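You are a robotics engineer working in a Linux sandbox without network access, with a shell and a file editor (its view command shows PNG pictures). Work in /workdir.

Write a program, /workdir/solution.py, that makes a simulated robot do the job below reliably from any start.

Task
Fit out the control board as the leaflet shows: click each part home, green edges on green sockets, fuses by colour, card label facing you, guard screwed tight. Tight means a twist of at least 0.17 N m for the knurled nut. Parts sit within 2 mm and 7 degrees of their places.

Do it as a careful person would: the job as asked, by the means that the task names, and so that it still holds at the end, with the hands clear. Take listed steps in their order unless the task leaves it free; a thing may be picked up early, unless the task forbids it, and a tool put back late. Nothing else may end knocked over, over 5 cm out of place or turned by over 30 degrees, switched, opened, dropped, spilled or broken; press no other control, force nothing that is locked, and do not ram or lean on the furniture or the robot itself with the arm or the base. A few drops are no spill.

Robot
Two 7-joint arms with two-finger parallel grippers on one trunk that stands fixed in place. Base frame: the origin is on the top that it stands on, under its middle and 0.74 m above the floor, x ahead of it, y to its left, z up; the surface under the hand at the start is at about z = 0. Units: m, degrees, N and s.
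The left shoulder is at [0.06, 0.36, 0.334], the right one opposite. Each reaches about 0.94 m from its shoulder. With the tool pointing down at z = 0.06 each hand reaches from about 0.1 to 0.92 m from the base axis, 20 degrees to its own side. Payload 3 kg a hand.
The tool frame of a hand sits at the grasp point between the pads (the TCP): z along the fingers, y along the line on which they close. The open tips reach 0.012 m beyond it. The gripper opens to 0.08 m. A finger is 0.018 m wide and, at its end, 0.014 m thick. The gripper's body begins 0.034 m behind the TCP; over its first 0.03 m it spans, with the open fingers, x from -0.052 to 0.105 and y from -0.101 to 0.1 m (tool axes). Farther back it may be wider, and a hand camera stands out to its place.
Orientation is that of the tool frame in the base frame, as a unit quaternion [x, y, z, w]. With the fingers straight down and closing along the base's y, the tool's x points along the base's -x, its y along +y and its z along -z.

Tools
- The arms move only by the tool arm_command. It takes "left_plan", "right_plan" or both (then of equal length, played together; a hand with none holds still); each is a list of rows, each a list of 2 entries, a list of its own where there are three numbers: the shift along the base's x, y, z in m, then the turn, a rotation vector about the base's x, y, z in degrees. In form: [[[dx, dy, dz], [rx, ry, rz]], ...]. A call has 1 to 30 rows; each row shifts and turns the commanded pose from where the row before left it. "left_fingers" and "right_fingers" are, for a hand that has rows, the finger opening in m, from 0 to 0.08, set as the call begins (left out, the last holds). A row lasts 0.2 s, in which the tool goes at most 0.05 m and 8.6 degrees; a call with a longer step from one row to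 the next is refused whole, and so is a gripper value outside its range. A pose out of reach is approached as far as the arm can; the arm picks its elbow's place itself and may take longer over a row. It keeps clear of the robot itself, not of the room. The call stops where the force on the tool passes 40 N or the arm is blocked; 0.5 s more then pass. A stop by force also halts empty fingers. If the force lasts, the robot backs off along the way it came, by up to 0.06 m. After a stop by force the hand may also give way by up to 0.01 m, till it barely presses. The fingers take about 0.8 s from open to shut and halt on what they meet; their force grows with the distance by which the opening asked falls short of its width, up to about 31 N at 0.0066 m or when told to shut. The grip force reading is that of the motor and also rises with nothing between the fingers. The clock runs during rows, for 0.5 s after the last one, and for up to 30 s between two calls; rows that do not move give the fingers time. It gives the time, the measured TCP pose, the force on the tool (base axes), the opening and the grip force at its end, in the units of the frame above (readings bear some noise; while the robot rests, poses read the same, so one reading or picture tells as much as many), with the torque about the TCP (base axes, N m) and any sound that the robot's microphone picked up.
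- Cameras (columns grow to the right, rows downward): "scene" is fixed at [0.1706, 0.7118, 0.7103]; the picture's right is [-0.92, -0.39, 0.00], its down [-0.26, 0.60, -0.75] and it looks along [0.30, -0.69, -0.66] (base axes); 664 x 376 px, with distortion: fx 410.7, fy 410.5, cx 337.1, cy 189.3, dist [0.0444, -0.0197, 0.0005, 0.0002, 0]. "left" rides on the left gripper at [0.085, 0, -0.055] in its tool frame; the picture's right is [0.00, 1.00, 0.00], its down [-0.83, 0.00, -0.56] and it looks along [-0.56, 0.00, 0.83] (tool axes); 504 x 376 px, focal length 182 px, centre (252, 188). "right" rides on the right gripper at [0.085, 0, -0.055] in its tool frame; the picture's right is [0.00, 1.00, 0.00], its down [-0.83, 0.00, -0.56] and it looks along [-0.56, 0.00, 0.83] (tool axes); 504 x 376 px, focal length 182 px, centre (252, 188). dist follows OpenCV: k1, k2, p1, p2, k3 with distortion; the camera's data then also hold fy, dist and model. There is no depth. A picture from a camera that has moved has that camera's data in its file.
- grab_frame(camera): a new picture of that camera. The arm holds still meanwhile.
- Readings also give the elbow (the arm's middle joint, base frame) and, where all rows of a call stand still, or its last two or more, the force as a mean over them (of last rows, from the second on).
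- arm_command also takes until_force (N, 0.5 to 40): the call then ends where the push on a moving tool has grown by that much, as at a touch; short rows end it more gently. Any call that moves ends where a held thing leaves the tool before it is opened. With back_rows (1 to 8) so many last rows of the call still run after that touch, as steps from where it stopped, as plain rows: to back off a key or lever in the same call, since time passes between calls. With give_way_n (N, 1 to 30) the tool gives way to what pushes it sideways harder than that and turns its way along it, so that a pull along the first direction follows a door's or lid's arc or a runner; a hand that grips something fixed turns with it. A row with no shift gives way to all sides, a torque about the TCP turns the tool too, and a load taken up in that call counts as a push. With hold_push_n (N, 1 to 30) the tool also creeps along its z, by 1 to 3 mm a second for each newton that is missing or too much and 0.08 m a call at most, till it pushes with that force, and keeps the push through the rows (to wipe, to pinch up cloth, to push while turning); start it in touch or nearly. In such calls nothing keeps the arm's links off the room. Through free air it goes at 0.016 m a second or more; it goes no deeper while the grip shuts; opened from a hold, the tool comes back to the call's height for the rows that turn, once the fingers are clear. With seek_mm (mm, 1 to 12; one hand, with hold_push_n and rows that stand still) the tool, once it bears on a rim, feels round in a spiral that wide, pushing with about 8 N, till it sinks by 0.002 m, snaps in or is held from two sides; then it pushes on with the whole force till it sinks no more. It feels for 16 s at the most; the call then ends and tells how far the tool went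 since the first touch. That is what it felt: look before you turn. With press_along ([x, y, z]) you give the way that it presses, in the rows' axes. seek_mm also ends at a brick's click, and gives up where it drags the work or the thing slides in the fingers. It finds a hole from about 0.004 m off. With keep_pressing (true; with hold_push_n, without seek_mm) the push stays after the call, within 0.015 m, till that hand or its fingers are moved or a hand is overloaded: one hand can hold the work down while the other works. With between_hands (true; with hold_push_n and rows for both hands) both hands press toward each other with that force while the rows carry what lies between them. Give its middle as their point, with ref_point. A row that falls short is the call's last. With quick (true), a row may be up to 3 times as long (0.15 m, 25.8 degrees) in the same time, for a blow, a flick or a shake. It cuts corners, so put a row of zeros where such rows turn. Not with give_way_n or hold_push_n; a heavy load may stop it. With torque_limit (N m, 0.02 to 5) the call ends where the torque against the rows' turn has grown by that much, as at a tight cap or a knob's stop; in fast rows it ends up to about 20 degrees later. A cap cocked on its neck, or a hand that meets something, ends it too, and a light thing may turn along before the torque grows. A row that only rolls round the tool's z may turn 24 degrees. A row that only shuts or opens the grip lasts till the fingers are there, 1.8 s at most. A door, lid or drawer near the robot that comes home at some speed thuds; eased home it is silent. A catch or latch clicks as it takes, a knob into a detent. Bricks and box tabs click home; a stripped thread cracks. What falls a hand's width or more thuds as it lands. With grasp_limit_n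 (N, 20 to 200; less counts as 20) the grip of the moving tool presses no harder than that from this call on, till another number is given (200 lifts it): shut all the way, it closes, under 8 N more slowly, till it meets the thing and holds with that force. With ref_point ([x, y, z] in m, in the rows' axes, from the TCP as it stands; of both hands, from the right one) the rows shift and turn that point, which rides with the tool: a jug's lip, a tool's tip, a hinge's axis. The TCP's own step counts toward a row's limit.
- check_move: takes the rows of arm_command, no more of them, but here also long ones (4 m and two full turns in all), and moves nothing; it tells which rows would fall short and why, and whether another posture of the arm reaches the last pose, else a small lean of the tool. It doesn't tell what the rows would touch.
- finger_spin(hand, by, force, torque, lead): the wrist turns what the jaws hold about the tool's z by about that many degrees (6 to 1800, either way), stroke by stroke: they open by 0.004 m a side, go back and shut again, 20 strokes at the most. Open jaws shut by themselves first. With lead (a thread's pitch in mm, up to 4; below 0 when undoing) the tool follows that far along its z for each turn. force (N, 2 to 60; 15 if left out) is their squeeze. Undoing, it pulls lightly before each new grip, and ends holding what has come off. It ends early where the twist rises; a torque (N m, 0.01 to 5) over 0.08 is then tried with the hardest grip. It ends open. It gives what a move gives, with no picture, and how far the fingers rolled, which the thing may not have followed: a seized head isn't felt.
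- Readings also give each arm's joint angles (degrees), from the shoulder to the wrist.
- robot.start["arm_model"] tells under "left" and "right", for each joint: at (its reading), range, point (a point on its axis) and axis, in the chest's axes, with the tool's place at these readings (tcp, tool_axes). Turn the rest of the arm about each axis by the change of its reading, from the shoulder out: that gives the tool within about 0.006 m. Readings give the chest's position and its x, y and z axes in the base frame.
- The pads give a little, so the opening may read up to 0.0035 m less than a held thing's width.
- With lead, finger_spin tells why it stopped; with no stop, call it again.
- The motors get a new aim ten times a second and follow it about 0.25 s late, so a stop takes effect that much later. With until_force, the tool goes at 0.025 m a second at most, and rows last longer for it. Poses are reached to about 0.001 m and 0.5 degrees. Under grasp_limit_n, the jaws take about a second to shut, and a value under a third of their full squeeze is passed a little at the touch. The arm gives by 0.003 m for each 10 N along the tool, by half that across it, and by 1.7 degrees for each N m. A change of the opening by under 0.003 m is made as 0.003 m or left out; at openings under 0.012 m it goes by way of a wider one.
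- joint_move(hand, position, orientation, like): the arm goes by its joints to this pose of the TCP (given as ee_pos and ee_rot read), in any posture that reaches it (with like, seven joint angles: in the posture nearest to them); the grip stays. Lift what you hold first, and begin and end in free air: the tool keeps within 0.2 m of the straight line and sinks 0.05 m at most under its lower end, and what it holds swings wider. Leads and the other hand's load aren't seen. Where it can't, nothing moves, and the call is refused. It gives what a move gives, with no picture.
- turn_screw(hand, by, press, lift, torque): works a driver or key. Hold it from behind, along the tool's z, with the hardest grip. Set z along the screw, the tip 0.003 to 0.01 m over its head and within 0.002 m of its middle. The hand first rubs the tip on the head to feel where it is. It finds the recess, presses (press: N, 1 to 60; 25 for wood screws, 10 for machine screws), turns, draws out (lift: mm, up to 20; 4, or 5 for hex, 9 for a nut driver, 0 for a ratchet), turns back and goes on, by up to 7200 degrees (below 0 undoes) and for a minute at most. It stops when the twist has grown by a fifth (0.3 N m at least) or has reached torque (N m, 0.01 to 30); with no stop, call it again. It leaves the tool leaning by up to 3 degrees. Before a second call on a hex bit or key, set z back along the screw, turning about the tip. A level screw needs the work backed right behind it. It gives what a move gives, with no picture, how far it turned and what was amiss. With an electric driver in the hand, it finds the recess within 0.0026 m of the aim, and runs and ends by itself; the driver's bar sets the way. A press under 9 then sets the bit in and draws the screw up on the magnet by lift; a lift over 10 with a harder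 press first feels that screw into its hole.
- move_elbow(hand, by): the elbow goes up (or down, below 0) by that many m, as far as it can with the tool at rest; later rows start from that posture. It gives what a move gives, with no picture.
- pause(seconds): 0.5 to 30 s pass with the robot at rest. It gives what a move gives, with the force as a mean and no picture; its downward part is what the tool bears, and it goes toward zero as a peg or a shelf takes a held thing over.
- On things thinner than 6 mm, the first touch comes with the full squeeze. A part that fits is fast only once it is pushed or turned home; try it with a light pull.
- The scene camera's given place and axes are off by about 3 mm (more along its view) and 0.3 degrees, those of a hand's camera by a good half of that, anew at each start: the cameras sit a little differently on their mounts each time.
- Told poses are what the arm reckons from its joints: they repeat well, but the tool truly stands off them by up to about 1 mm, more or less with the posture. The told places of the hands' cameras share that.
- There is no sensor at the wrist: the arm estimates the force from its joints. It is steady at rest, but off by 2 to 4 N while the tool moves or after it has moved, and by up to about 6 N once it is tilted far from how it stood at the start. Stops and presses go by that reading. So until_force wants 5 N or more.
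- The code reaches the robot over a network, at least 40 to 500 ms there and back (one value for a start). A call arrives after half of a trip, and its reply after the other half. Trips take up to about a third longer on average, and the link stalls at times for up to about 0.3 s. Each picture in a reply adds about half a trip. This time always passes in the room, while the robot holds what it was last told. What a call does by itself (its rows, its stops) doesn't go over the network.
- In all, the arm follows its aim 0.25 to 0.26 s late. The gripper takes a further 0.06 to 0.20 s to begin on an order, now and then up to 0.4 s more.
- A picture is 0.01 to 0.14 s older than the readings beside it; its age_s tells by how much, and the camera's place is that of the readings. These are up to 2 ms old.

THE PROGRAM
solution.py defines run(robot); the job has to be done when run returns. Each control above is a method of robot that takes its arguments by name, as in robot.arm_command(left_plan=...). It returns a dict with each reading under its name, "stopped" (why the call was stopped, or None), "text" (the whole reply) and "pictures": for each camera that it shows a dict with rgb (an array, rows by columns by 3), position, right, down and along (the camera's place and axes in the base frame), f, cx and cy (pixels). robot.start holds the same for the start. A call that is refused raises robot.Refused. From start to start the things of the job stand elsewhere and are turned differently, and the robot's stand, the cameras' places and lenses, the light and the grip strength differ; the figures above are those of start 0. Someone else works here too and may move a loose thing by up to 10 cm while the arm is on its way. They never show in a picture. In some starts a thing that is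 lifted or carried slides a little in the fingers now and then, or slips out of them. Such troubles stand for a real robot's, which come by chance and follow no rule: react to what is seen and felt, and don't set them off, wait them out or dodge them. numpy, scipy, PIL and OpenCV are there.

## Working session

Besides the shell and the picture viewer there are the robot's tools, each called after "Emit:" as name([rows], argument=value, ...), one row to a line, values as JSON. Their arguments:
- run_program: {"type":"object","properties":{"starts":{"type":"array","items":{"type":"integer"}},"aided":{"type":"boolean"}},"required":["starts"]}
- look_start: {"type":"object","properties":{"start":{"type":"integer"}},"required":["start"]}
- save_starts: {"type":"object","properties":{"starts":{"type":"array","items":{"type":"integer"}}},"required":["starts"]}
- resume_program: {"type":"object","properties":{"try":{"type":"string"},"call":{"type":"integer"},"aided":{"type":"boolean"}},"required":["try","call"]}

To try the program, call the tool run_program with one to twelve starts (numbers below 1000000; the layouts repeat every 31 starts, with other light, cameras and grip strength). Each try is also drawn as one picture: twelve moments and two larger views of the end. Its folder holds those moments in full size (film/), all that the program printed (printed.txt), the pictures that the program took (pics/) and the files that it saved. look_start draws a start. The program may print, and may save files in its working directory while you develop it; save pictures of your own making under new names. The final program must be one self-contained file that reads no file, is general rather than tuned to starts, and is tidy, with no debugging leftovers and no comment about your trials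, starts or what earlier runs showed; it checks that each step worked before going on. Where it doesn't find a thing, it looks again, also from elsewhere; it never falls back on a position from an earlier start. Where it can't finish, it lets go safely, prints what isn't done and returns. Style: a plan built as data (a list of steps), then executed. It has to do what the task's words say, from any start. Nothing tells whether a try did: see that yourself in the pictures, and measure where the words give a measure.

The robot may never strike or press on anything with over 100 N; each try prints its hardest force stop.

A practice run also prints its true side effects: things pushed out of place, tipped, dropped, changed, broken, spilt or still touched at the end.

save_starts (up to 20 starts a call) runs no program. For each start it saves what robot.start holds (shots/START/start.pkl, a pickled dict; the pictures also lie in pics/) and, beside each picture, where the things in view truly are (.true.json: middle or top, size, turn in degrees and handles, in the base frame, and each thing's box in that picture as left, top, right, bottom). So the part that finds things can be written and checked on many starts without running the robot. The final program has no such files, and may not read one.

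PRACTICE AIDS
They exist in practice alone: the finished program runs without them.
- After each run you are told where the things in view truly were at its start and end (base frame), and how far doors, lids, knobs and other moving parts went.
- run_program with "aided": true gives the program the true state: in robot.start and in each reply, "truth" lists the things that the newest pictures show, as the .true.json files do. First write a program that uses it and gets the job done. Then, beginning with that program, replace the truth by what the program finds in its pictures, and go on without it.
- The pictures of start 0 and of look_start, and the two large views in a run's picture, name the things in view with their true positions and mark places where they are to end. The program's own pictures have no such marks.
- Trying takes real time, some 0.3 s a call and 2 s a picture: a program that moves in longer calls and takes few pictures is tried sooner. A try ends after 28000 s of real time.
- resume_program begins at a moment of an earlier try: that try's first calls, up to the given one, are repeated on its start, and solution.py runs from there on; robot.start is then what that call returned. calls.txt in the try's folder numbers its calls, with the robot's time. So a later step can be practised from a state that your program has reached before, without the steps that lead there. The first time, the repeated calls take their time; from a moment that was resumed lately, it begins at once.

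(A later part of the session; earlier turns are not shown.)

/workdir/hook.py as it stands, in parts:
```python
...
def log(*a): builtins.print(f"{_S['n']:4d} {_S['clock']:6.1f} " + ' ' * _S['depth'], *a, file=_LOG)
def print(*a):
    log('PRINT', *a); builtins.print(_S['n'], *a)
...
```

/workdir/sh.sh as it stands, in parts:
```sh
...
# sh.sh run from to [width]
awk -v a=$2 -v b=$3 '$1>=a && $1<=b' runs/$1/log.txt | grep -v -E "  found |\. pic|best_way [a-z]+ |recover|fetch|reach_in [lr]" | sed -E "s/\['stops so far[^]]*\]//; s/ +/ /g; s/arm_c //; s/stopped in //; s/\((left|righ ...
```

Emit:
run_program(starts=[156,159,162,163,166,167,168,169,172,174,178,185], aided=true)

```text
start 156: the program ran to its end; ended at 1235 s after 730 calls; force stops 2, the hardest at 49 N; side effects: none; picture: runs/031_start156/film.png
truly, at the start (base frame, m): driver guard middle [0.407, -0.123, 0.005], turned -94.0 degrees; stepper driver middle [0.452, 0.224, 0.008], turned -50.0 degrees; stepper driver middle [0.206, 0.206, 0.008], turned 50.0 degrees; stepper driver middle [0.4, 0.266, 0.008], turned 110.0 degrees; stepper driver middle [0.32, 0.337, 0.008], turned 133.0 degrees; stepper driver middle [0.18, 0.119, 0.008], turned -61.0 degrees; fuse middle [0.247, -0.049, 0.002], turned 7.0 degrees; fuse middle [0.311, -0.134, 0.002], turned -124.0 degrees; wireless module middle [0.161, 0.255, 0.007], turned 9.0 degrees; memory card middle [0.126, -0.063, 0.021], turned -92.0 degrees; knurled nut middle [0.433, 0.11, 0.007], turned -69.0 degrees; knurled nut middle [0.179, 0.072, 0.007], turned 102.0 degrees; leaflet middle [0.595, 0.065, 0.133], turned -87.0 degrees
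truly, at the end (base frame, m): driver guard middle [0.343, 0.14, 0.051], turned -90.0 degrees; stepper driver middle [0.343, 0.168, 0.029], turned -90.0 degrees; stepper driver middle [0.343, 0.14, 0.029], turned -90.0 degrees; stepper driver middle [0.343, 0.196, 0.029], turned -90.0 degrees; stepper driver middle [0.343, 0.112, 0.029], turned -90.0 degrees; fuse middle [0.285, 0.212, 0.026], turned 90.0 degrees; fuse middle [0.285, 0.178, 0.026], turned 90.0 degrees; wireless module middle [0.285, 0.132, 0.023], turned -90.0 degrees; memory card middle [0.285, 0.078, 0.03], turned -90.0 degrees; knurled nut middle [0.343, 0.225, 0.063], turned 173.0 degrees; knurled nut middle [0.343, 0.055, 0.063], turned -67.0 degrees; clamp knob middle [0.32, 0.718, 0.099], turned -90.0 degrees; gear guard middle [0.32, 0.739, 0.088], turned -90.0 degrees; new gear middle [0.32, 0.718, 0.072], turned -82.0 degrees; ring gear middle [0.185, -0.75, 0.008], turned -90.0 degrees; cross brace middle [0.35, -0.705, 0.005], turned -82.0 degrees

start 159: the program ran to its end; ended at 1212 s after 680 calls; force stops 0; side effects: none; picture: runs/031_start159/film.png
truly, at the start (base frame, m): driver guard middle [0.334, -0.113, 0.005], turned -102.0 degrees; stepper driver middle [0.091, 0.207, 0.008], turned -164.0 degrees; stepper driver middle [0.205, 0.29, 0.008], turned -175.0 degrees; stepper driver middle [0.36, 0.291, 0.008], turned -37.0 degrees; stepper driver middle [0.173, 0.237, 0.008], turned 149.0 degrees; stepper driver middle [0.096, 0.058, 0.008], turned 65.0 degrees; fuse middle [0.098, -0.074, 0.007], turned 97.0 degrees; fuse middle [0.223, -0.072, 0.002], turned 7.0 degrees; wireless module middle [0.255, 0.368, 0.007], turned 33.0 degrees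; memory card middle [0.077, -0.152, 0.021], turned -101.0 degrees; knurled nut middle [0.071, 0.115, 0.007], turned -1.0 degrees; knurled nut middle [0.37, 0.123, 0.007], turned 177.0 degrees; leaflet middle [0.526, 0.19, 0.133], turned -90.0 degrees
truly, at the end (base frame, m): driver guard middle [0.334, -0.113, 0.005], turned -102.0 degrees; stepper driver middle [0.243, 0.146, 0.029], turned -90.0 degrees; stepper driver middle [0.243, 0.062, 0.029], turned -90.0 degrees; stepper driver middle [0.243, 0.034, 0.029], turned -91.0 degrees; stepper driver middle [0.243, 0.118, 0.029], turned -90.0 degrees; stepper driver middle [0.243, 0.09, 0.029], turned -90.0 degrees; fuse middle [0.077, -0.07, 0.007], turned 124.0 degrees; fuse middle [0.223, -0.072, 0.002], turned 7.0 degrees; wireless module middle [0.255, 0.368, 0.007], turned 33.0 degrees; knurled nut middle [0.071, 0.115, 0.007], turned -1.0 degrees; knurled nut middle [0.37, 0.123, 0.007], turned 177.0 degrees; gear guard middle [0.22, 0.689, 0.088], turned -90.0 degrees; cross brace middle [0.25, -0.755, 0.005], turned -82.0 degrees; sun gear middle [0.25, -0.865, 0.034], turned -80.0 degrees; scrap tray middle [0.23, 0.88, 0.014], turned -90.0 degrees; ring gear middle [0.085, -0.8, 0.008], turned -90.0 degrees
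345 blue fuse: the right hand did not get hold of the blue fuse
399 blue fuse: the right hand did not get hold of the blue fuse
466 blue fuse: the right hand did not get hold of the blue fuse
509 blue fuse: no blue fuse is found within reach
546 blue fuse: no blue fuse is found within reach
592 blue fuse: no blue fuse is found within reach
639 blue fuse: no blue fuse is found within reach
680 blue fuse: no blue fuse is found within reach
680 Not done: blue fuse, yellow fuse, wireless module, memory card, guard, right nut, left nut

start 162: the program ran to its end; ended at 1657 s after 960 calls; force stops 0; side effects: none; picture: runs/031_start162/film.png
truly, at the start (base frame, m): driver guard middle [0.391, -0.214, 0.005], turned 102.0 degrees; stepper driver middle [0.112, 0.073, 0.008], turned -83.0 degrees; stepper driver middle [0.146, 0.133, 0.008], turned -71.0 degrees; stepper driver middle [0.378, 0.17, 0.008], turned 118.0 degrees; stepper driver middle [0.328, 0.347, 0.008], turned -126.0 degrees; stepper driver middle [0.211, 0.454, 0.008], turned 149.0 degrees; fuse middle [0.144, 0.0, 0.002], turned 66.0 degrees; fuse middle [0.315, -0.043, 0.002], turned 163.0 degrees; wireless module middle [0.403, 0.401, 0.007], turned -40.0 degrees; knurled nut middle [0.113, 0.234, 0.007], turned -114.0 degrees; knurled nut middle [0.414, 0.228, 0.007], turned 13.0 degrees; leaflet middle [0.56, 0.101, 0.133], turned -90.0 degrees
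truly, at the end (base frame, m): driver guard middle [0.293, 0.141, 0.051], turned 90.0 degrees; stepper driver middle [0.293, 0.084, 0.029], turned -90.0 degrees; wireless module middle [0.235, 0.132, 0.024], turned -90.0 degrees; knurled nut middle [0.293, 0.225, 0.063], turned 64.0 degrees; knurled nut middle [0.293, 0.055, 0.063], turned -68.0 degrees; clamp knob middle [0.27, 0.718, 0.099], turned -90.0 degrees; gear guard middle [0.27, 0.739, 0.088], turned -90.0 degrees; new gear middle [0.27, 0.718, 0.072], turned -82.0 degrees; cross brace middle [0.3, -0.705, 0.005], turned -82.0 degrees; sun gear middle [0.3, -0.815, 0.034], turned -80.0 degrees; ring gear middle [0.135, -0.75, 0.008], turned -90.0 degrees; cracked gear middle [0.25, 0.58, 0.012], turned -90.0 degrees; scrap tray middle [0.28, 0.93, 0.014], turned -90.0 degrees; gearbox base middle [0.2, -0.975, 0.034], turned -90.0 degrees
119 driver Z: the stepper driver is no longer where it was
214 driver Z: the stepper driver slipped out of the right hand
400 driver X: the stepper driver slipped out of the left hand
667 wireless module: the left hand does not get to [0.23 0.13 0.06]

start 163: the program ran to its end; ended at 1133 s after 674 calls; force stops 0; side effects: none; picture: runs/031_start163/film.png
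truly, at the start (base frame, m): driver guard middle [0.388, -0.133, 0.005], turned -80.0 degrees; stepper driver middle [0.438, 0.277, 0.008], turned -25.0 degrees; stepper driver middle [0.449, 0.113, 0.008], turned -8.0 degrees; stepper driver middle [0.166, 0.26, 0.008], turned 109.0 degrees; stepper driver middle [0.275, 0.278, 0.008], turned 18.0 degrees; stepper driver middle [0.191, 0.147, 0.008], turned 122.0 degrees; fuse middle [0.205, -0.024, 0.002], turned 133.0 degrees; fuse middle [0.134, 0.014, 0.002], turned 79.0 degrees; wireless module middle [0.197, 0.069, 0.007], turned -150.0 degrees; memory card middle [0.262, -0.244, 0.021], turned -80.0 degrees; knurled nut middle [0.125, 0.171, 0.007], turned 123.0 degrees; knurled nut middle [0.482, 0.054, 0.007], turned -55.0 degrees; leaflet middle [0.635, 0.094, 0.133], turned -87.0 degrees; slot rack middle [0.253, -0.195, 0.009], turned -80.0 degrees
truly, at the end (base frame, m): driver guard middle [0.343, 0.09, 0.051], turned -90.0 degrees; stepper driver middle [0.343, 0.034, 0.029], turned -90.0 degrees; stepper driver middle [0.343, 0.062, 0.029], turned -90.0 degrees; stepper driver middle [0.343, 0.146, 0.029], turned -90.0 degrees; stepper driver middle [0.343, 0.09, 0.029], turned -90.0 degrees; stepper driver middle [0.343, 0.118, 0.029], turned -90.0 degrees; fuse middle [0.285, 0.162, 0.026], turned 90.0 degrees; fuse middle [0.285, 0.127, 0.026], turned 90.0 degrees; wireless module middle [0.285, 0.082, 0.024], turned -89.0 degrees; memory card middle [0.285, 0.028, 0.03], turned -90.0 degrees; knurled nut middle [0.343, 0.175, 0.063], turned -83.0 degrees; knurled nut middle [0.343, 0.005, 0.064], turned 43.0 degrees; clamp knob middle [0.32, 0.668, 0.099], turned -90.0 degrees; gear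 guard middle [0.32, 0.689, 0.088], turned -90.0 degrees; new gear middle [0.32, 0.668, 0.072], turned -82.0 degrees; ring gear middle [0.185, -0.8, 0.008], turned -90.0 degrees

start 166: the program ran to its end; ended at 1616 s after 823 calls; force stops 0; side effects: none; picture: runs/031_start166/film.png
truly, at the start (base frame, m): driver guard middle [0.365, -0.231, 0.005], turned 89.0 degrees; stepper driver middle [0.309, 0.345, 0.008], turned -85.0 degrees; stepper driver middle [0.394, 0.033, 0.008], turned 122.0 degrees; stepper driver middle [0.399, 0.188, 0.008], turned 86.0 degrees; stepper driver middle [0.291, 0.218, 0.008], turned 103.0 degrees; fuse middle [0.356, -0.095, 0.002], turned -45.0 degrees; fuse middle [0.227, -0.156, 0.002], turned -76.0 degrees; wireless module middle [0.243, 0.358, 0.007], turned 63.0 degrees; memory card middle [0.162, -0.222, 0.021], turned -75.0 degrees; knurled nut middle [0.141, 0.129, 0.007], turned 100.0 degrees; knurled nut middle [0.369, -0.044, 0.007], turned 151.0 degrees; leaflet middle [0.573, 0.027, 0.133], turned -83.0 degrees; slot rack middle [0.149, -0.174, 0.009], turned -75.0 degrees
truly, at the end (base frame, m): driver guard middle [0.293, 0.04, 0.051], turned 90.0 degrees; stepper driver middle [0.293, 0.012, 0.029], turned -90.0 degrees; stepper driver middle [0.293, -0.016, 0.029], turned -90.0 degrees; stepper driver middle [0.293, 0.04, 0.029], turned -90.0 degrees; stepper driver middle [0.293, 0.068, 0.029], turned -90.0 degrees; fuse middle [0.235, 0.112, 0.026], turned 90.0 degrees; fuse middle [0.235, 0.078, 0.026], turned -90.0 degrees; wireless module middle [0.235, 0.032, 0.023], turned -90.0 degrees; memory card middle [0.235, -0.022, 0.031], turned -90.0 degrees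; knurled nut middle [0.293, -0.045, 0.063], turned -165.0 degrees; cross brace middle [0.3, -0.805, 0.005], turned -82.0 degrees; ring gear middle [0.135, -0.85, 0.008], turned -90.0 degrees; sun gear middle [0.3, -0.915, 0.034], turned -80.0 degrees; cracked gear middle [0.25, 0.48, 0.012], turned -90.0 degrees
79 driver E0: the stepper driver is no longer where it was
602 right nut: the knurled nut slipped out of the left hand

start 167: the program ran to its end; ended at 1132 s after 708 calls; force stops 2, the hardest at 57 N; side effects: none; picture: runs/031_start167/film.png
truly, at the start (base frame, m): driver guard middle [0.411, -0.234, 0.005], turned 127.0 degrees; stepper driver middle [0.163, 0.255, 0.008], turned 3.0 degrees; stepper driver middle [0.184, -0.027, 0.008], turned 132.0 degrees; stepper driver middle [0.397, 0.113, 0.008], turned 17.0 degrees; stepper driver middle [0.374, 0.406, 0.008], turned -32.0 degrees; stepper driver middle [0.183, 0.4, 0.008], turned 12.0 degrees; fuse middle [0.179, -0.191, 0.002], turned 132.0 degrees; fuse middle [0.305, -0.17, 0.002], turned -168.0 degrees; wireless module middle [0.348, 0.29, 0.007], turned 119.0 degrees; memory card middle [0.242, -0.175, 0.021], turned -87.0 degrees; knurled nut middle [0.374, -0.056, 0.007], turned -141.0 degrees; knurled nut middle [0.196, 0.064, 0.007], turned -78.0 degrees; leaflet middle [0.595, 0.124, 0.133], turned -72.0 degrees
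truly, at the end (base frame, m): driver guard middle [0.343, 0.09, 0.051], turned -90.0 degrees; stepper driver middle [0.343, 0.09, 0.029], turned -90.0 degrees; stepper driver middle [0.343, 0.062, 0.029], turned -90.0 degrees; stepper driver middle [0.343, 0.118, 0.029], turned -90.0 degrees; stepper driver middle [0.343, 0.034, 0.029], turned -90.0 degrees; stepper driver middle [0.343, 0.146, 0.029], turned -90.0 degrees; fuse middle [0.285, 0.163, 0.026], turned 90.0 degrees; fuse middle [0.285, 0.128, 0.026], turned 90.0 degrees; wireless module middle [0.285, 0.082, 0.023], turned -90.0 degrees; memory card middle [0.285, 0.028, 0.031], turned -90.0 degrees; knurled nut middle [0.343, 0.175, 0.063], turned 1.0 degrees; knurled nut middle [0.343, 0.005, 0.063], turned 67.0 degrees; ring gear middle [0.185, -0.8, 0.008], turned -90.0 degrees; cross brace middle [0.35, -0.755, 0.005], turned -82.0 degrees; sun gear middle [0.35, -0.865, 0.034], turned -80.0 degrees; cracked gear middle [0.3, 0.53, 0.012], turned -90.0 degrees

start 168: the program ran to its end; ended at 1939 s after 768 calls; force stops 0; side effects: none; picture: runs/031_start168/film.png
truly, at the start (base frame, m): driver guard middle [0.387, -0.043, 0.005], turned -88.0 degrees; stepper driver middle [0.165, 0.302, 0.008], turned 152.0 degrees; stepper driver middle [0.372, 0.453, 0.008], turned -11.0 degrees; stepper driver middle [0.145, 0.242, 0.008], turned 4.0 degrees; stepper driver middle [0.439, 0.422, 0.008], turned -14.0 degrees; stepper driver middle [0.448, 0.275, 0.008], turned -23.0 degrees; fuse middle [0.116, 0.146, 0.002], turned 121.0 degrees; fuse middle [0.243, 0.039, 0.002], turned 9.0 degrees; wireless module middle [0.36, 0.372, 0.007], turned -44.0 degrees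; memory card middle [0.205, -0.119, 0.021], turned -123.0 degrees; knurled nut middle [0.371, -0.188, 0.007], turned 81.0 degrees; knurled nut middle [0.262, -0.186, 0.007], turned -120.0 degrees; leaflet middle [0.603, 0.152, 0.133], turned -92.0 degrees; clamp knob middle [0.32, 0.768, 0.099], turned -90.0 degrees; cracked gear middle [0.3, 0.63, 0.012], turned -90.0 degrees; new gear middle [0.32, 0.768, 0.072], turned -82.0 degrees
truly, at the end (base frame, m): driver guard middle [0.387, -0.043, 0.005], turned -88.0 degrees; stepper driver middle [0.165, 0.302, 0.008], turned 152.0 degrees; stepper driver middle [0.343, 0.19, 0.029], turned -90.0 degrees; stepper driver middle [0.343, 0.218, 0.029], turned -90.0 degrees; stepper driver middle [0.343, 0.162, 0.029], turned -90.0 degrees; stepper driver middle [0.343, 0.134, 0.029], turned -90.0 degrees; fuse middle [0.116, 0.146, 0.002], turned 121.0 degrees; fuse middle [0.243, 0.039, 0.002], turned 9.0 degrees; wireless module middle [0.36, 0.372, 0.007], turned -44.0 degrees; memory card middle [0.205, -0.119, 0.021], turned -123.0 degrees; knurled nut middle [0.371, -0.188, 0.007], turned 81.0 degrees; knurled nut middle [0.262, -0.186, 0.007], turned -120.0 degrees; clamp knob middle [0.32, 0.768, 0.099], turned -90.0 degrees; gear guard middle [0.32, 0.789, 0.088], turned -90.0 degrees; new gear middle [0.32, 0.768, 0.072], turned -82.0 degrees; ring gear middle [0.185, -0.7, 0.008], turned -90.0 degrees
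305 driver X: the stepper driver does not come to hand
378 driver X: the stepper driver does not come to hand
398 driver X: no stepper driver is found within reach
497 driver X: the stepper driver does not come to hand
570 driver X: the stepper driver does not come to hand
589 driver X: no stepper driver is found within reach
693 driver X: the stepper driver does not come to hand
766 driver X: the stepper driver does not come to hand
768 Not done: driver X, blue fuse, yellow fuse, wireless module, memory card, guard, right nut, left nut

start 169: the program ran to its end; ended at 1579 s after 726 calls; force stops 0; side effects: none; picture: runs/031_start169/film.png
truly, at the start (base frame, m): driver guard middle [0.457, -0.175, 0.005], turned -22.0 degrees; stepper driver middle [0.227, 0.359, 0.008], turned 42.0 degrees; stepper driver middle [0.274, 0.32, 0.008], turned -88.0 degrees; stepper driver middle [0.151, 0.173, 0.008], turned -102.0 degrees; stepper driver middle [0.141, 0.439, 0.008], turned 102.0 degrees; stepper driver middle [0.393, 0.305, 0.008], turned -20.0 degrees; fuse middle [0.264, -0.11, 0.002], turned -85.0 degrees; fuse middle [0.329, -0.055, 0.002], turned 3.0 degrees; wireless module middle [0.428, 0.437, 0.007], turned 4.0 degrees; memory card middle [0.262, -0.18, 0.021], turned -67.0 degrees; knurled nut middle [0.21, 0.111, 0.007], turned 91.0 degrees; knurled nut middle [0.118, 0.031, 0.007], turned -127.0 degrees; leaflet middle [0.546, 0.155, 0.133], turned -90.0 degrees; slot rack middle [0.242, -0.135, 0.009], turned -67.0 degrees
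truly, at the end (base frame, m): driver guard middle [0.457, -0.175, 0.005], turned -22.0 degrees; stepper driver middle [0.343, 0.14, 0.029], turned -90.0 degrees; stepper driver middle [0.343, 0.112, 0.029], turned -90.0 degrees; stepper driver middle [0.343, 0.084, 0.029], turned -90.0 degrees; stepper driver middle [0.141, 0.439, 0.008], turned 102.0 degrees; stepper driver middle [0.343, 0.168, 0.029], turned -90.0 degrees; fuse middle [0.264, -0.11, 0.002], turned -85.0 degrees; fuse middle [0.329, -0.055, 0.002], turned 3.0 degrees; wireless module middle [0.428, 0.437, 0.007], turned 4.0 degrees; memory card middle [0.262, -0.18, 0.021], turned -67.0 degrees; knurled nut middle [0.21, 0.111, 0.007], turned 91.0 degrees; knurled nut middle [0.118, 0.031, 0.007], turned -127.0 degrees; clamp knob middle [0.32, 0.718, 0.099], turned -90.0 degrees; gear guard middle [0.32, 0.739, 0.088], turned -90.0 degrees; new gear middle [0.32, 0.718, 0.072], turned -82.0 degrees; ring gear middle [0.185, -0.75, 0.008], turned -90.0 degrees
299 driver X: the stepper driver does not come to hand
331 driver X: no stepper driver is found within reach
427 driver X: the stepper driver does not come to hand
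451 driver X: no stepper driver is found within reach
554 driver X: the stepper driver does not come to hand
584 driver X: no stepper driver is found within reach
690 driver X: the stepper driver does not come to hand
721 driver X: no stepper driver is found within reach
726 Not done: driver X, blue fuse, yellow fuse, wireless module, memory card, guard, right nut, left nut

start 172: the program ran to its end; ended at 1127 s after 689 calls; force stops 1, the hardest at 40 N; side effects: none; picture: runs/031_start172/film.png
truly, at the start (base frame, m): driver guard middle [0.326, -0.243, 0.005], turned -93.0 degrees; stepper driver middle [0.187, -0.115, 0.008], turned -14.0 degrees; stepper driver middle [0.149, 0.076, 0.008], turned 81.0 degrees; stepper driver middle [0.412, 0.063, 0.008], turned 4.0 degrees; stepper driver middle [0.396, 0.238, 0.008], turned -156.0 degrees; stepper driver middle [0.344, 0.219, 0.008], turned -72.0 degrees; fuse middle [0.149, -0.16, 0.002], turned -17.0 degrees; fuse middle [0.16, -0.023, 0.002], turned 142.0 degrees; wireless module middle [0.095, 0.099, 0.007], turned 159.0 degrees; memory card middle [0.097, -0.188, 0.021], turned -82.0 degrees; knurled nut middle [0.27, 0.199, 0.007], turned -110.0 degrees; knurled nut middle [0.403, -0.24, 0.007], turned -11.0 degrees; leaflet middle [0.583, 0.094, 0.133], turned -88.0 degrees
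truly, at the end (base frame, m): driver guard middle [0.293, 0.04, 0.051], turned -90.0 degrees; stepper driver middle [0.293, 0.068, 0.029], turned -90.0 degrees; stepper driver middle [0.293, 0.096, 0.029], turned -90.0 degrees; stepper driver middle [0.293, -0.016, 0.029], turned -90.0 degrees; stepper driver middle [0.293, 0.012, 0.029], turned -90.0 degrees; stepper driver middle [0.293, 0.04, 0.029], turned -90.0 degrees; fuse middle [0.235, 0.112, 0.026], turned 90.0 degrees; fuse middle [0.235, 0.078, 0.026], turned 90.0 degrees; wireless module middle [0.235, 0.032, 0.023], turned -90.0 degrees; memory card middle [0.235, -0.022, 0.03], turned -90.0 degrees; knurled nut middle [0.293, 0.125, 0.065], turned 64.0 degrees; knurled nut middle [0.293, -0.045, 0.063], turned -16.0 degrees; new gear middle [0.27, 0.618, 0.072], turned -82.0 degrees; cross brace middle [0.3, -0.805, 0.005], turned -82.0 degrees; scrap tray middle [0.28, 0.83, 0.014], turned -90.0 degrees; ring gear middle [0.135, -0.85, 0.008], turned -90.0 degrees
483 right nut: the knurled nut is no longer where it was

start 174: the program ran to its end; ended at 1385 s after 808 calls; force stops 1, the hardest at 56 N; side effects: none; picture: runs/031_start174/film.png
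truly, at the start (base frame, m): driver guard middle [0.407, -0.144, 0.005], turned -177.0 degrees; stepper driver middle [0.348, 0.543, 0.008], turned -137.0 degrees; stepper driver middle [0.197, 0.213, 0.008], turned -163.0 degrees; stepper driver middle [0.461, 0.359, 0.008], turned -165.0 degrees; stepper driver middle [0.3, 0.529, 0.008], turned 85.0 degrees; fuse middle [0.303, 0.018, 0.002], turned 60.0 degrees; fuse middle [0.218, 0.129, 0.002], turned -126.0 degrees; wireless module middle [0.366, 0.408, 0.007], turned 88.0 degrees; memory card middle [0.151, -0.064, 0.021], turned -78.0 degrees; knurled nut middle [0.141, 0.147, 0.007], turned 25.0 degrees; knurled nut middle [0.448, 0.176, 0.007], turned 148.0 degrees; leaflet middle [0.63, 0.183, 0.133], turned -91.0 degrees
truly, at the end (base frame, m): driver guard middle [0.343, 0.191, 0.051], turned 90.0 degrees; stepper driver middle [0.343, 0.218, 0.029], turned -90.0 degrees; stepper driver middle [0.343, 0.246, 0.029], turned -90.0 degrees; stepper driver middle [0.343, 0.162, 0.029], turned -90.0 degrees; stepper driver middle [0.343, 0.134, 0.029], turned -90.0 degrees; stepper driver middle [0.343, 0.19, 0.029], turned -90.0 degrees; fuse middle [0.285, 0.262, 0.026], turned 90.0 degrees; fuse middle [0.285, 0.228, 0.026], turned 90.0 degrees; wireless module middle [0.285, 0.182, 0.024], turned -91.0 degrees; memory card middle [0.285, 0.128, 0.03], turned -90.0 degrees; knurled nut middle [0.343, 0.275, 0.063], turned 60.0 degrees; knurled nut middle [0.343, 0.105, 0.063], turned -114.0 degrees; ring gear middle [0.185, -0.7, 0.008], turned -90.0 degrees; sun gear middle [0.35, -0.765, 0.034], turned -80.0 degrees; cross brace middle [0.35, -0.655, 0.005], turned -82.0 degrees; gearbox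 base middle [0.25, -0.925, 0.034], turned -90.0 degrees
424 yellow fuse: the left hand did not get hold of the yellow fuse
558 wireless module: the left hand does not get to [0.29 0.18 0.06]

start 178: the program ran to its end; ended at 1233 s after 703 calls; force stops 0; side effects: none; picture: runs/031_start178/film.png
truly, at the start (base frame, m): driver guard middle [0.513, -0.241, 0.005], turned -125.0 degrees; stepper driver middle [0.417, 0.055, 0.008], turned -151.0 degrees; stepper driver middle [0.119, 0.202, 0.008], turned -115.0 degrees; stepper driver middle [0.098, 0.036, 0.008], turned 53.0 degrees; stepper driver middle [0.179, 0.242, 0.008], turned -138.0 degrees; stepper driver middle [0.357, 0.264, 0.008], turned 68.0 degrees; fuse middle [0.415, -0.104, 0.002], turned 150.0 degrees; fuse middle [0.215, -0.047, 0.002], turned -168.0 degrees; wireless module middle [0.266, 0.283, 0.007], turned 145.0 degrees; memory card middle [0.234, -0.202, 0.021], turned -72.0 degrees; knurled nut middle [0.213, 0.094, 0.007], turned 71.0 degrees; knurled nut middle [0.148, 0.047, 0.007], turned 68.0 degrees; leaflet middle [0.603, 0.219, 0.133], turned -77.0 degrees
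truly, at the end (base frame, m): driver guard middle [0.343, 0.091, 0.051], turned -90.0 degrees; stepper driver middle [0.343, 0.062, 0.029], turned -90.0 degrees; stepper driver middle [0.343, 0.09, 0.029], turned -90.0 degrees; stepper driver middle [0.343, 0.118, 0.029], turned -90.0 degrees; stepper driver middle [0.343, 0.146, 0.029], turned -90.0 degrees; stepper driver middle [0.343, 0.034, 0.029], turned -90.0 degrees; fuse middle [0.285, 0.162, 0.026], turned 90.0 degrees; fuse middle [0.285, 0.128, 0.026], turned 90.0 degrees; wireless module middle [0.285, 0.082, 0.023], turned -90.0 degrees; memory card middle [0.285, 0.028, 0.03], turned -90.0 degrees; knurled nut middle [0.343, 0.005, 0.063], turned -58.0 degrees; knurled nut middle [0.343, 0.175, 0.063], turned -132.0 degrees; ring gear middle [0.185, -0.8, 0.008], turned -90.0 degrees; cross brace middle [0.35, -0.755, 0.005], turned -82.0 degrees; sun gear middle [0.35, -0.865, 0.034], turned -80.0 degrees; cracked gear middle [0.3, 0.53, 0.012], turned -90.0 degrees

start 185: the program ran to its end; ended at 2345 s after 1130 calls; force stops 1, the hardest at 51 N; side effects: none; picture: runs/031_start185/film.png
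truly, at the start (base frame, m): driver guard middle [0.329, -0.223, 0.005], turned -105.0 degrees; stepper driver middle [0.434, 0.22, 0.008], turned -57.0 degrees; stepper driver middle [0.283, 0.367, 0.008], turned -64.0 degrees; stepper driver middle [0.148, 0.141, 0.008], turned 175.0 degrees; stepper driver middle [0.379, 0.301, 0.008], turned 174.0 degrees; stepper driver middle [0.224, 0.239, 0.008], turned -112.0 degrees; fuse middle [0.104, -0.112, 0.005], turned -148.0 degrees; fuse middle [0.215, 0.043, 0.002], turned -18.0 degrees; wireless module middle [0.108, 0.237, 0.007], turned 116.0 degrees; knurled nut middle [0.258, -0.077, 0.007], turned 67.0 degrees; knurled nut middle [0.235, -0.281, 0.007], turned 150.0 degrees; leaflet middle [0.609, -0.042, 0.133], turned -86.0 degrees
truly, at the end (base frame, m): driver guard middle [0.343, 0.09, 0.051], turned -90.0 degrees; stepper driver middle [0.343, 0.146, 0.029], turned -90.0 degrees; stepper driver middle [0.343, 0.118, 0.029], turned -90.0 degrees; stepper driver middle [0.343, 0.09, 0.029], turned -90.0 degrees; stepper driver middle [0.343, 0.034, 0.029], turned -90.0 degrees; stepper driver middle [0.343, 0.062, 0.029], turned -90.0 degrees; fuse middle [0.285, 0.162, 0.026], turned 90.0 degrees; wireless module middle [0.285, 0.082, 0.024], turned -90.0 degrees; memory card middle [0.285, 0.028, 0.03], turned -90.0 degrees; knurled nut middle [0.343, 0.005, 0.063], turned -30.0 degrees; knurled nut middle [0.343, 0.175, 0.063], turned -31.0 degrees; clamp knob middle [0.32, 0.668, 0.099], turned -90.0 degrees; gear guard middle [0.32, 0.689, 0.088], turned -90.0 degrees; new gear middle [0.32, 0.668, 0.072], turned -82.0 degrees; ring gear middle [0.185, -0.8, 0.008], turned -90.0 degrees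; cross brace middle [0.35, -0.755, 0.005], turned -82.0 degrees
311 blue fuse: no blue fuse is found within reach
356 blue fuse: no blue fuse is found within reach
393 blue fuse: no blue fuse is found within reach
430 blue fuse: no blue fuse is found within reach
467 blue fuse: no blue fuse is found within reach
504 blue fuse: no blue fuse is found within reach
541 blue fuse: no blue fuse is found within reach
664 yellow fuse: the right hand did not get hold of the yellow fuse
717 yellow fuse: the left hand did not get hold of the yellow fuse
```

```bash
cd /workdir; n=$(grep -n "carry_out left nut" runs/031_start172/log.txt | head -1 | awk '{print $2}'); grep -E "^ *[0-9]+ +[0-9.]+ " runs/031_start172/log.txt | awk '$1>=625' | sed -E 's/ +/ /g; s/ q( -?[0-9]+){7}//; s/stopped in //; s/\((left|right) hand\)//; s/arm_c //; s/\[.stops so far[^]]*\]//' | grep -v -E "fingers=0.036|fingers=0.0 " | cut -d' ' -f2,4- | cut -c1-190 | head -70
```

```text
625 . r 13 force=6 -> [269.0 201.2 15.7]y63 l0,0 F [-0.1, -0.6, 1.3] T 0.03 op 0.0365 0.1 
625 reach_in = True cpu 0.0
626 take = True cpu 1.0
627 . r 9 -> [268.5 200.0 92.6]y63 l0,0 F [-0.4, 0.5, -1.2] T 0.0 op 0.0241 28.3 
627 fetch = right cpu 1.5
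627 screw_on right left nut
627 gauge right left nut
627 aim right left nut
627 travel right [293.3 125.8 96.2]y-105 l0,-0
628 . r joint 0 -> [318.6 199.4 117.5]y63 l0,0 F [-0.8, 1.1, 0.9] T -0.07 op 0.0241 27.8 
629 . r joint 0 -> [311.4 176.1 110.4]y127 l0,0 F [0.0, 1.2, -0.4] T -0.09 op 0.0241 28.4 
630 . r joint 0 -> [302.7 151.6 103.2]y-169 l0,-0 F [0.8, 0.2, 1.0] T 0.01 op 0.0241 28.3 
631 . r joint 0 -> [293.5 125.6 96.1]y-105 l-0,-0 F [1.6, 0.8, 1.0] T 0.09 op 0.0241 27.8 
633 . pic right
633 inspect_load . .
633 load [1.3 0.1 0.3] sw0.4 s0.75
633 TRUTH knurled nut [0.294, 0.126, 0.088] 82.0 0 err [-0.1 0.8 0.5]
633 aim = [293.1 123.6 71.0]y-105 l-0,0 cpu 2.7
633 lower right [293.1 123.6 71.0]y-105 l-0,0 left nut
634 . r 2 -> [293.1 124.1 82.5]y-105 l-0,0 F [-0.1, -1.0, 2.1] T 0.05 op 0.0241 28.0 
635 . r 8 force=6 -> [292.5 124.0 78.2]y-105 l-0,0 F [0.4, -1.2, 1.4] T 0.0 op 0.0241 28.3 row 4 : the force on the tool changed by as much as was asked 
636 . r 3 n=6 along=[0, 0, -1] -> [292.5 124.0 78.2]y-105 l-0,0 F [-0.5, -3.4, 6.2] T 0.0 op 0.0241 27.3 
636 lower = 0.0072 cpu 0.0
636 gauge = [293.4 125.1 72.2]y-105 l-0,0 cpu 2.7
636 lower right [293.4 125.1 72.2]y-105 l-0,0 left nut
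637 . r 1 -> [292.5 123.8 81.0]y-105 l-0,0 F [0.0, -1.3, -0.3] T -0.12 op 0.0241 27.3 
638 . r 1 -> [294.2 124.8 83.2]y-105 l-1,0 F [-0.4, -1.1, 0.1] T -0.28 op 0.0241 28.4 
639 . r 8 force=6 -> [292.6 125.0 77.9]y-105 l-1,0 F [-0.5, 0.1, 1.0] T 0.13 op 0.0241 27.7 row 5 : the force on the tool changed by as much as was asked 
640 . r 3 n=6 along=[0, 0, -1] -> [292.7 125.0 77.9]y-105 l-1,0 F [-3.8, -3.6, 6.7] T 0.11 op 0.0241 27.8 
640 lower = 0.0057 cpu 0.0
640 start_thread right 240
641 . r 30 -> [293.2 125.8 76.9]y30 l0,-0 F [-5.5, -4.5, 5.3] T 0.19 op 0.0241 28.2 
642 . r 2 -> [293.3 125.7 76.9]y15 l0,-0 F [-6.4, -4.9, 4.7] T 0.06 op 0.0241 28.2 
643 . r 3 -> [293.3 125.7 76.9]y15 l0,-0 F [-3.4, 0.5, -8.0] T 0.04 op 0.0241 28.1 
644 . r 1 -> [293.3 125.7 76.9]y15 l0,-0 F [-5.5, -3.4, 2.6] T 0.03 op 0.0241 27.5 
644 start_thread = True cpu 0.0
644 run_down right [293.8 126.2 71.9]y-105 l0,-0 0.0060 240
646 . r 11 -> [295.8 126.1 76.9]y-105 l-0,-0 F [0.2, -0.8, 1.2] T 0.13 op 0.0362 0.1 
647 . r 1 -> [292.9 126.0 76.9]y-105 l0,0 F [0.3, -0.4, 0.9] T 0.14 op 0.0362 0.0 
649 . r 11 limit=0.27 -> [291.8 125.3 76.9]y14 l-0,-0 F [-4.6, -6.2, 3.6] T -0.13 op 0.0241 27.9 
651 . r 11 -> [292.3 126.6 76.0]y-104 l-0,0 F [-0.9, -0.3, -0.1] T 0.05 op 0.0362 0.1 
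652 . r 1 -> [294.8 126.3 77.1]y-105 l-0,0 F [-1.1, 0.1, 0.0] T 0.04 op 0.0362 0.0 
654 . r 11 limit=0.27 -> [294.1 125.6 77.1]y-176 l0,0 F [-1.4, 1.1, 0.8] T 0.17 op 0.0241 27.6 row 5 : the torque grew by the amount asked 
656 . r 4 -> [293.8 125.9 76.8]y-104 l-0,0 F [0.1, 0.1, 0.3] T -0.11 op 0.0371 0.1 
657 . r 1 -> [293.7 125.5 76.7]y-105 l0,0 F [0.0, 0.4, 0.6] T 0.05 op 0.0371 0.1 
659 . r 11 limit=0.27 -> [292.4 125.3 75.9]y15 l-0,0 F [-5.9, -5.0, 2.0] T 0.03 op 0.0241 28.2 
661 . r 11 -> [294.1 125.7 75.3]y-105 l-0,-0 F [-0.4, 0.6, -0.2] T -0.01 op 0.0362 0.0 
662 . r 1 -> [294.1 125.8 76.3]y-105 l0,0 F [0.3, 0.9, -0.5] T 0.06 op 0.0362 0.1 
664 . r 11 limit=0.27 -> [291.4 125.1 75.6]y14 l-0,0 F [-8.1, -6.5, 2.0] T -0.03 op 0.0241 28.2 
666 . r 11 -> [293.7 125.8 74.8]y-104 l0,0 F [0.7, -0.2, 0.8] T 0.1 op 0.0371 0.0 
667 . r 1 -> [293.9 127.0 74.7]y-105 l0,0 F [0.3, -0.5, 0.8] T 0.0 op 0.0371 0.0 
669 . r 11 limit=0.27 -> [294.4 125.9 74.5]y-157 l0,0 F [0.1, -0.5, 0.3] T 0.09 op 0.0241 27.9 row 3 : the torque grew by the amount asked 
671 . r 3 -> [294.2 126.0 74.6]y-105 l-0,-0 F [0.5, -0.2, 1.7] T 0.02 op 0.036 0.1 
672 . r 1 -> [294.2 125.9 74.5]y-105 l-0,0 F [0.5, -0.2, 1.6] T 0.0 op 0.036 0.0 
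674 . r 11 limit=0.27 -> [293.9 124.7 74.7]y152 l0,0 F [-1.2, 0.9, -0.1] T -0.04 op 0.0241 27.9 row 6 : the torque grew by the amount asked 
676 . r 5 -> [293.8 125.2 74.9]y-105 l-0,1 F [1.0, -0.2, 0.2] T 0.17 op 0.0362 0.1 
677 . r 1 -> [293.7 126.1 69.5]y-105 l0,-0 F [1.6, -1.2, 0.1] T -0.02 op 0.0362 0.1 
679 . r 6 -> [293.2 124.6 69.3]y119 l0,0 F [-2.3, -3.6, -1.1] T 0.1 op 0.0241 27.7 
681 . r 6 -> [294.2 125.6 70.6]y-104 l-0,-0 F [0.5, 1.3, 0.3] T 0.0 op 0.0371 0.1 
682 . r 1 -> [293.7 126.7 69.5]y-105 l0,0 F [0.7, 0.7, 0.3] T 0.05 op 0.0371 0.0 
684 . r 6 -> [293.4 124.4 69.1]y119 l-0,0 F [-0.4, -6.3, 0.4] T 0.04 op 0.0244 27.6 
686 . r 4 -> [293.2 126.6 119.3]y120 l-0,0 F [0.2, 0.9, 0.0] T -0.04 op 0.0362 0.1 
686 carry_out = True cpu 4.3
686 recover
686 travel right [240.0 -710.0 330.0]y-60 l0,-0
687 . r joint 0 -> [512.6 -318.9 285.0]y28 l2,0 F [0.2, 0.6, 0.5] T -0.14 op 0.0362 0.1 
688 . r joint 0 -> [249.7 -621.5 377.0]y-63 l3,-4 F [0.3, 0.2, 1.2] T -0.05 op 0.0362 0.0 
689 . r joint 0 -> [239.8 -710.2 330.7]y-60 l-0,-0 F [-0.2, 2.0, 0.9] T 0.13 op 0.0362 0.0 
689 END cpu 148.92012025
```

```bash
cd /workdir; cat > tmp/n1.py <<'EOF'
import re,glob,sys
for f in sorted(glob.glob('/workdir/runs/'+sys.argv[1]+'/log.txt')):
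    seq=None; prev=None
    for l in open(f):
        m=re.search(r'run_down (\w).*? (\d+)$',l.strip())
        if m: seq=[f.split('/')[-2][-3:]+m.group(1)+m.group(2)+':']; tot=int(m.group(2)); fin=False
        y=re.search(r'-> \[[-\d. ]+ ([\d.]+)\]y(-?\d+).* T ([-\d.]+)',l)
        if seq is not None and y:
            a=int(y.group(2))
            if 'limit=0.27' in l:
                d=(prev-a+30)%360-30; tot+=d
                seq.append((f'{d}*' if 'torque grew' in l else f'!{d}' if 'stopped' in l else '.')+(f'({tot})' if 'torque grew' in l and '(' not in seq[-1] else ''))
            elif held and 'fingers' not in l and 'arm_c' in l: seq.append(f'S{y.group(3)}')
            prev=a
        held='fingers=0.0 ' in l
        if seq is not None and ('carry_out =' in l or 'PRINT' in l): print(' '.join(seq).replace('. ','.')); seq=None
EOF
./py tmp/n1.py '03[01]*'
```

```text
124l240: ....187*(1390) .....22*(2614) ..40*(3135) 51* S-0.06 S-0.08
124r240: ......235*(1918) .13*(2171) 63* S0.05 S0.14
127l240: ..74*(794) .....157*(2152) 41* S0.07 S0.12
127r240: .........11*(2413) .8*(2661) 21* S0.05 S-0.02
130l240: ........23*(2186) 12* S0.3 S0.45
130r240: .........24*(2425) 19* S-0.02 S0.01
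134r240: .......233*(2155) 24* S0.1 S0.2
134r240: ........10*(2171) 9* S0.12 S-0.05
139l240: ........45*(2210) 25* S0.27 S0.32
139r240: ........23*(2185) 21* S-0.01 S-0.07
142l240: .......236*(2160) 26* S0.09 S0.16
142l240: ........50*(2213) .6*(2459) 5* S0.14 S0.25
146r240: .......239*(2160) 6* S0.51 S0.38
146r240: .........13*(2414) 8* S0.32 S0.45
156r240: ....189*(1392) ....11*(2365) 13* S0.23 S0.14
156r240: ......70*(1754) .211*(2206) ..14*(2700) 37* S0.08 S0.39
162r240: ........151*(2314) 73* S-0.09 S-0.03
162r240: ........61*(2223) 49* S-0.09 S0.03
163r240: 185*(425) ...38*(1183) .25*(1448) 198* S-0.09 S-0.11
163r240: ....175*(1376) ...89*(2185) 4* S0.03 S-0.04
166r240: ........64*(2228) 10* S0.0 S-0.02
166r240: ........26*(2193) 25* S0.18 S0.05
167r240: .........13*(2416) .22*(2678) 19* S-0.04 S0.16
167r240: ....238*(1439) ...53*(2213) 8* S0.19 S0.1
172l240: 88*(328) ....57*(1347) ...133*(2202) 26* S0.15 S0.14
172r240: .71*(552) ..52*(1085) 103* S0.1 S0.04
174r240: .......240*(2165) 13* S0.02 S0.1
174r240: ........5*(2167) 15* S0.08 S0.05
178r240: 27*(267) ........41*(2231) 6* S0.13 S0.07
178r240: ........18*(2182) 11* S0.17 S0.21
185l240: 80*(320) .......203*(2207) 21* S-0.24 S-0.06
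185r240: .........84*(2486) 53* S0.03 S0.2
```

```bash
cd /workdir; cat > tmp/n2.py <<'EOF'
import re,glob,sys,numpy as np
rows=[]
for f in sorted(glob.glob('/workdir/runs/'+sys.argv[1]+'/log.txt')):
    L=[l for l in open(f) if ' -> ' in l]; T=lambda l:float(re.search(r' T ([-\d.]+)',l).group(1))
    for i in range(2,len(L)-1):
        if 'fingers=0.0 ' in L[i-1] and 'fingers=0.036' in L[i+1] and ' op 0.02' in L[i]:
            k='slip' if 'limit' not in L[i] else 'stop' if 'torque grew' in L[i] else 'free'
            rows.append((k,T(L[i])-T(L[i+1]),float(re.search(r' op [\d.]+ ([\d.]+)',L[i]).group(1)),T(L[i+1])))
for k in ('free','stop','slip'):
    for lo,hi in ((0,28),(28,33),(33,60)):
        d=np.array([r[1] for r in rows if r[0]==k and lo<=r[2]<hi]); print(k,lo,hi,len(d),d.mean().round(3),d.std().round(3))
EOF
./py tmp/n2.py '03[01]*'; grep -n -i -E "torque|twist" runs/0{0,1}*/printed.txt | head -20 | cut -c1-220; ls runs | head -40 | tr '\n' ' '
```

```text
free 0 28 87 -0.004 0.092
free 28 33 79 0.005 0.068
free 33 60 83 0.005 0.069
stop 0 28 32 -0.019 0.057
stop 28 33 24 0.002 0.058
stop 33 60 27 -0.046 0.096
slip 0 28 23 0.062 0.056
slip 28 33 19 0.114 0.054
slip 33 60 22 0.161 0.087
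runs/004_start2/printed.txt:7:left_wrist_torque: [0.11, 0.2, -0.23]
runs/004_start2/printed.txt:15:right_wrist_torque: [0.13, 0.06, 0.06]
003_start2 004_start2 005_start2 006_start2 007_start2 008_start2 009_start2 010_start2 011_start2 012_start2 013_start2 014_start2 015_start2 016_start2 017_start0 017_start1 017_start3 017_start4 018_start10 018_start11 018_start12 018_start13 018_start14 018_start15 018_start2 018_start5 018_start6 018_start7 018_start8 018_start9 019_start16 019_start17 019_start18 019_start19 019_start20 019_start21 019_start22 019_start23 019_start24 019_start25 
```

```bash
cd /workdir; grep -l -i "finger_spin\|spin" runs/*/calls.txt 2>/dev/null | head; ls runs/031_start172 | grep -v "^p0" ; grep -h -o "torque_limit[^,}]*" runs/*/calls.txt | sort | uniq -c; tail -3 runs/031_start172/calls.txt | cut -c1-300; grep -h "limit=" runs/0{0,1,2}*/log.txt | grep -v "limit=0.27" | head -30 | sed -E 's/ +/ /g; s/ q( -?[0-9]+){7}//' | cut -c1-200
```

```text
runs/013_start2/calls.txt
runs/016_start2/calls.txt
calls.txt
film
film.png
log.txt
pics
printed.txt
solution.py
687 1122.8 s joint_move
688 1125.2 s joint_move
689 1126.5 s joint_move
```

```bash
cd /workdir; for r in 013 014 015 016; do echo == $r; ls runs/${r}_start2 | tr '\n' ' ' | cut -c1-200; echo; for f in printed.txt log.txt; do grep -i -h -E "spin|twist|tight|limit" runs/${r}_start2/$f 2>/dev/null | cut -c1-330 | head -8; done; done
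```

```text
== 013
calls.txt film film.png log.txt pics printed.txt solution.py x_n0.pkl x_n0.png x_n1.pkl x_n1.png x_n2.pkl x_n2.png x_n3.pkl x_n3.png x_n4.pkl x_n4.png 

spin right [ 0.3433 -0.0947  0.0768] err [0. 0. 0.] 0.0  t 266.7 [29.0, 27.8, 17.6, 124.4, 164.8, -29.8, 57.9] F [1.2, -0.9, 1.1] op 0.0384 0.2 ['fingers rolled: 720.0', 'strokes: 5']
spin right [ 0.3434 -0.0947  0.074 ] err [0. 0. 0.] 0.0  t 318.1 [28.1, 28.0, 18.3, 124.6, 164.8, -29.1, 57.6] F [-1.6, -1.7, 0.6] op 0.0384 0.1 ['fingers rolled: 720.0', 'strokes: 5']
spin right [ 0.343  -0.0949  0.0707] err [0. 0. 0.] 0.0  t 369.5 [28.9, 27.9, 17.5, 125.1, 164.7, -27.9, 58.7] F [1.5, -0.7, 0.5] op 0.0384 0.1 ['fingers rolled: 720.0', 'strokes: 5']
spin right [ 0.3431 -0.0944  0.0695] err [0. 0. 0.] 0.0 the twist at the wrist rose to the torque asked for t 432.2 [12.7, 32.0, 38.6, 127.4, 142.7, -31.2, -26.0] F [-1.3, -1.1, 1.9] op 0.0384 0.1 ['fingers rolled: 585.0', 'strokes: 6']
the twist at the wrist rose to the torque asked for [0.25, -0.01, -0.06] [0.605, 0.796, 0.008, -0.008] 64.33938574790955
spin right [ 0.3434 -0.0948  0.068 ] err [0. 0. 0.] 0.0 the twist at the wrist rose to the torque asked for t 477.4 [8.4, 34.0, 43.9, 128.4, 136.6, -32.6, -49.2] F [0.8, -1.7, -0.5] op 0.0384 0.1 ['fingers rolled: 382.0', 'strokes: 5']
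the twist at the wrist rose to the torque asked for [0.25, 0.24, -0.06] [0.387, 0.922, 0.01, -0.006] 49.46472907066345
== 014
calls.txt film film.png log.txt pics printed.txt solution.py 

== 015
calls.txt film film.png log.txt pics printed.txt solution.py 

== 016
calls.txt film film.png log.txt pics printed.txt solution.py 

spin right [ 0.344  -0.0945  0.0702] err [0. 0. 0.] 0.0  t 391.9 [28.1, 28.9, 19.4, 124.4, 161.3, -29.5, 69.7] F [-0.4, -1.7, 1.0] op 0.0372 0.1 ['fingers rolled: 200.0', 'strokes: 2']
spin right [ 0.3457 -0.0944  0.0703] err [0. 0. 0.] 0.0  t 411.3 [30.5, 28.8, 16.1, 123.7, 164.7, -29.5, 86.2] F [-0.3, -3.1, 1.2] op 0.0384 0.0 ['fingers rolled: 200.0', 'strokes: 2']
```

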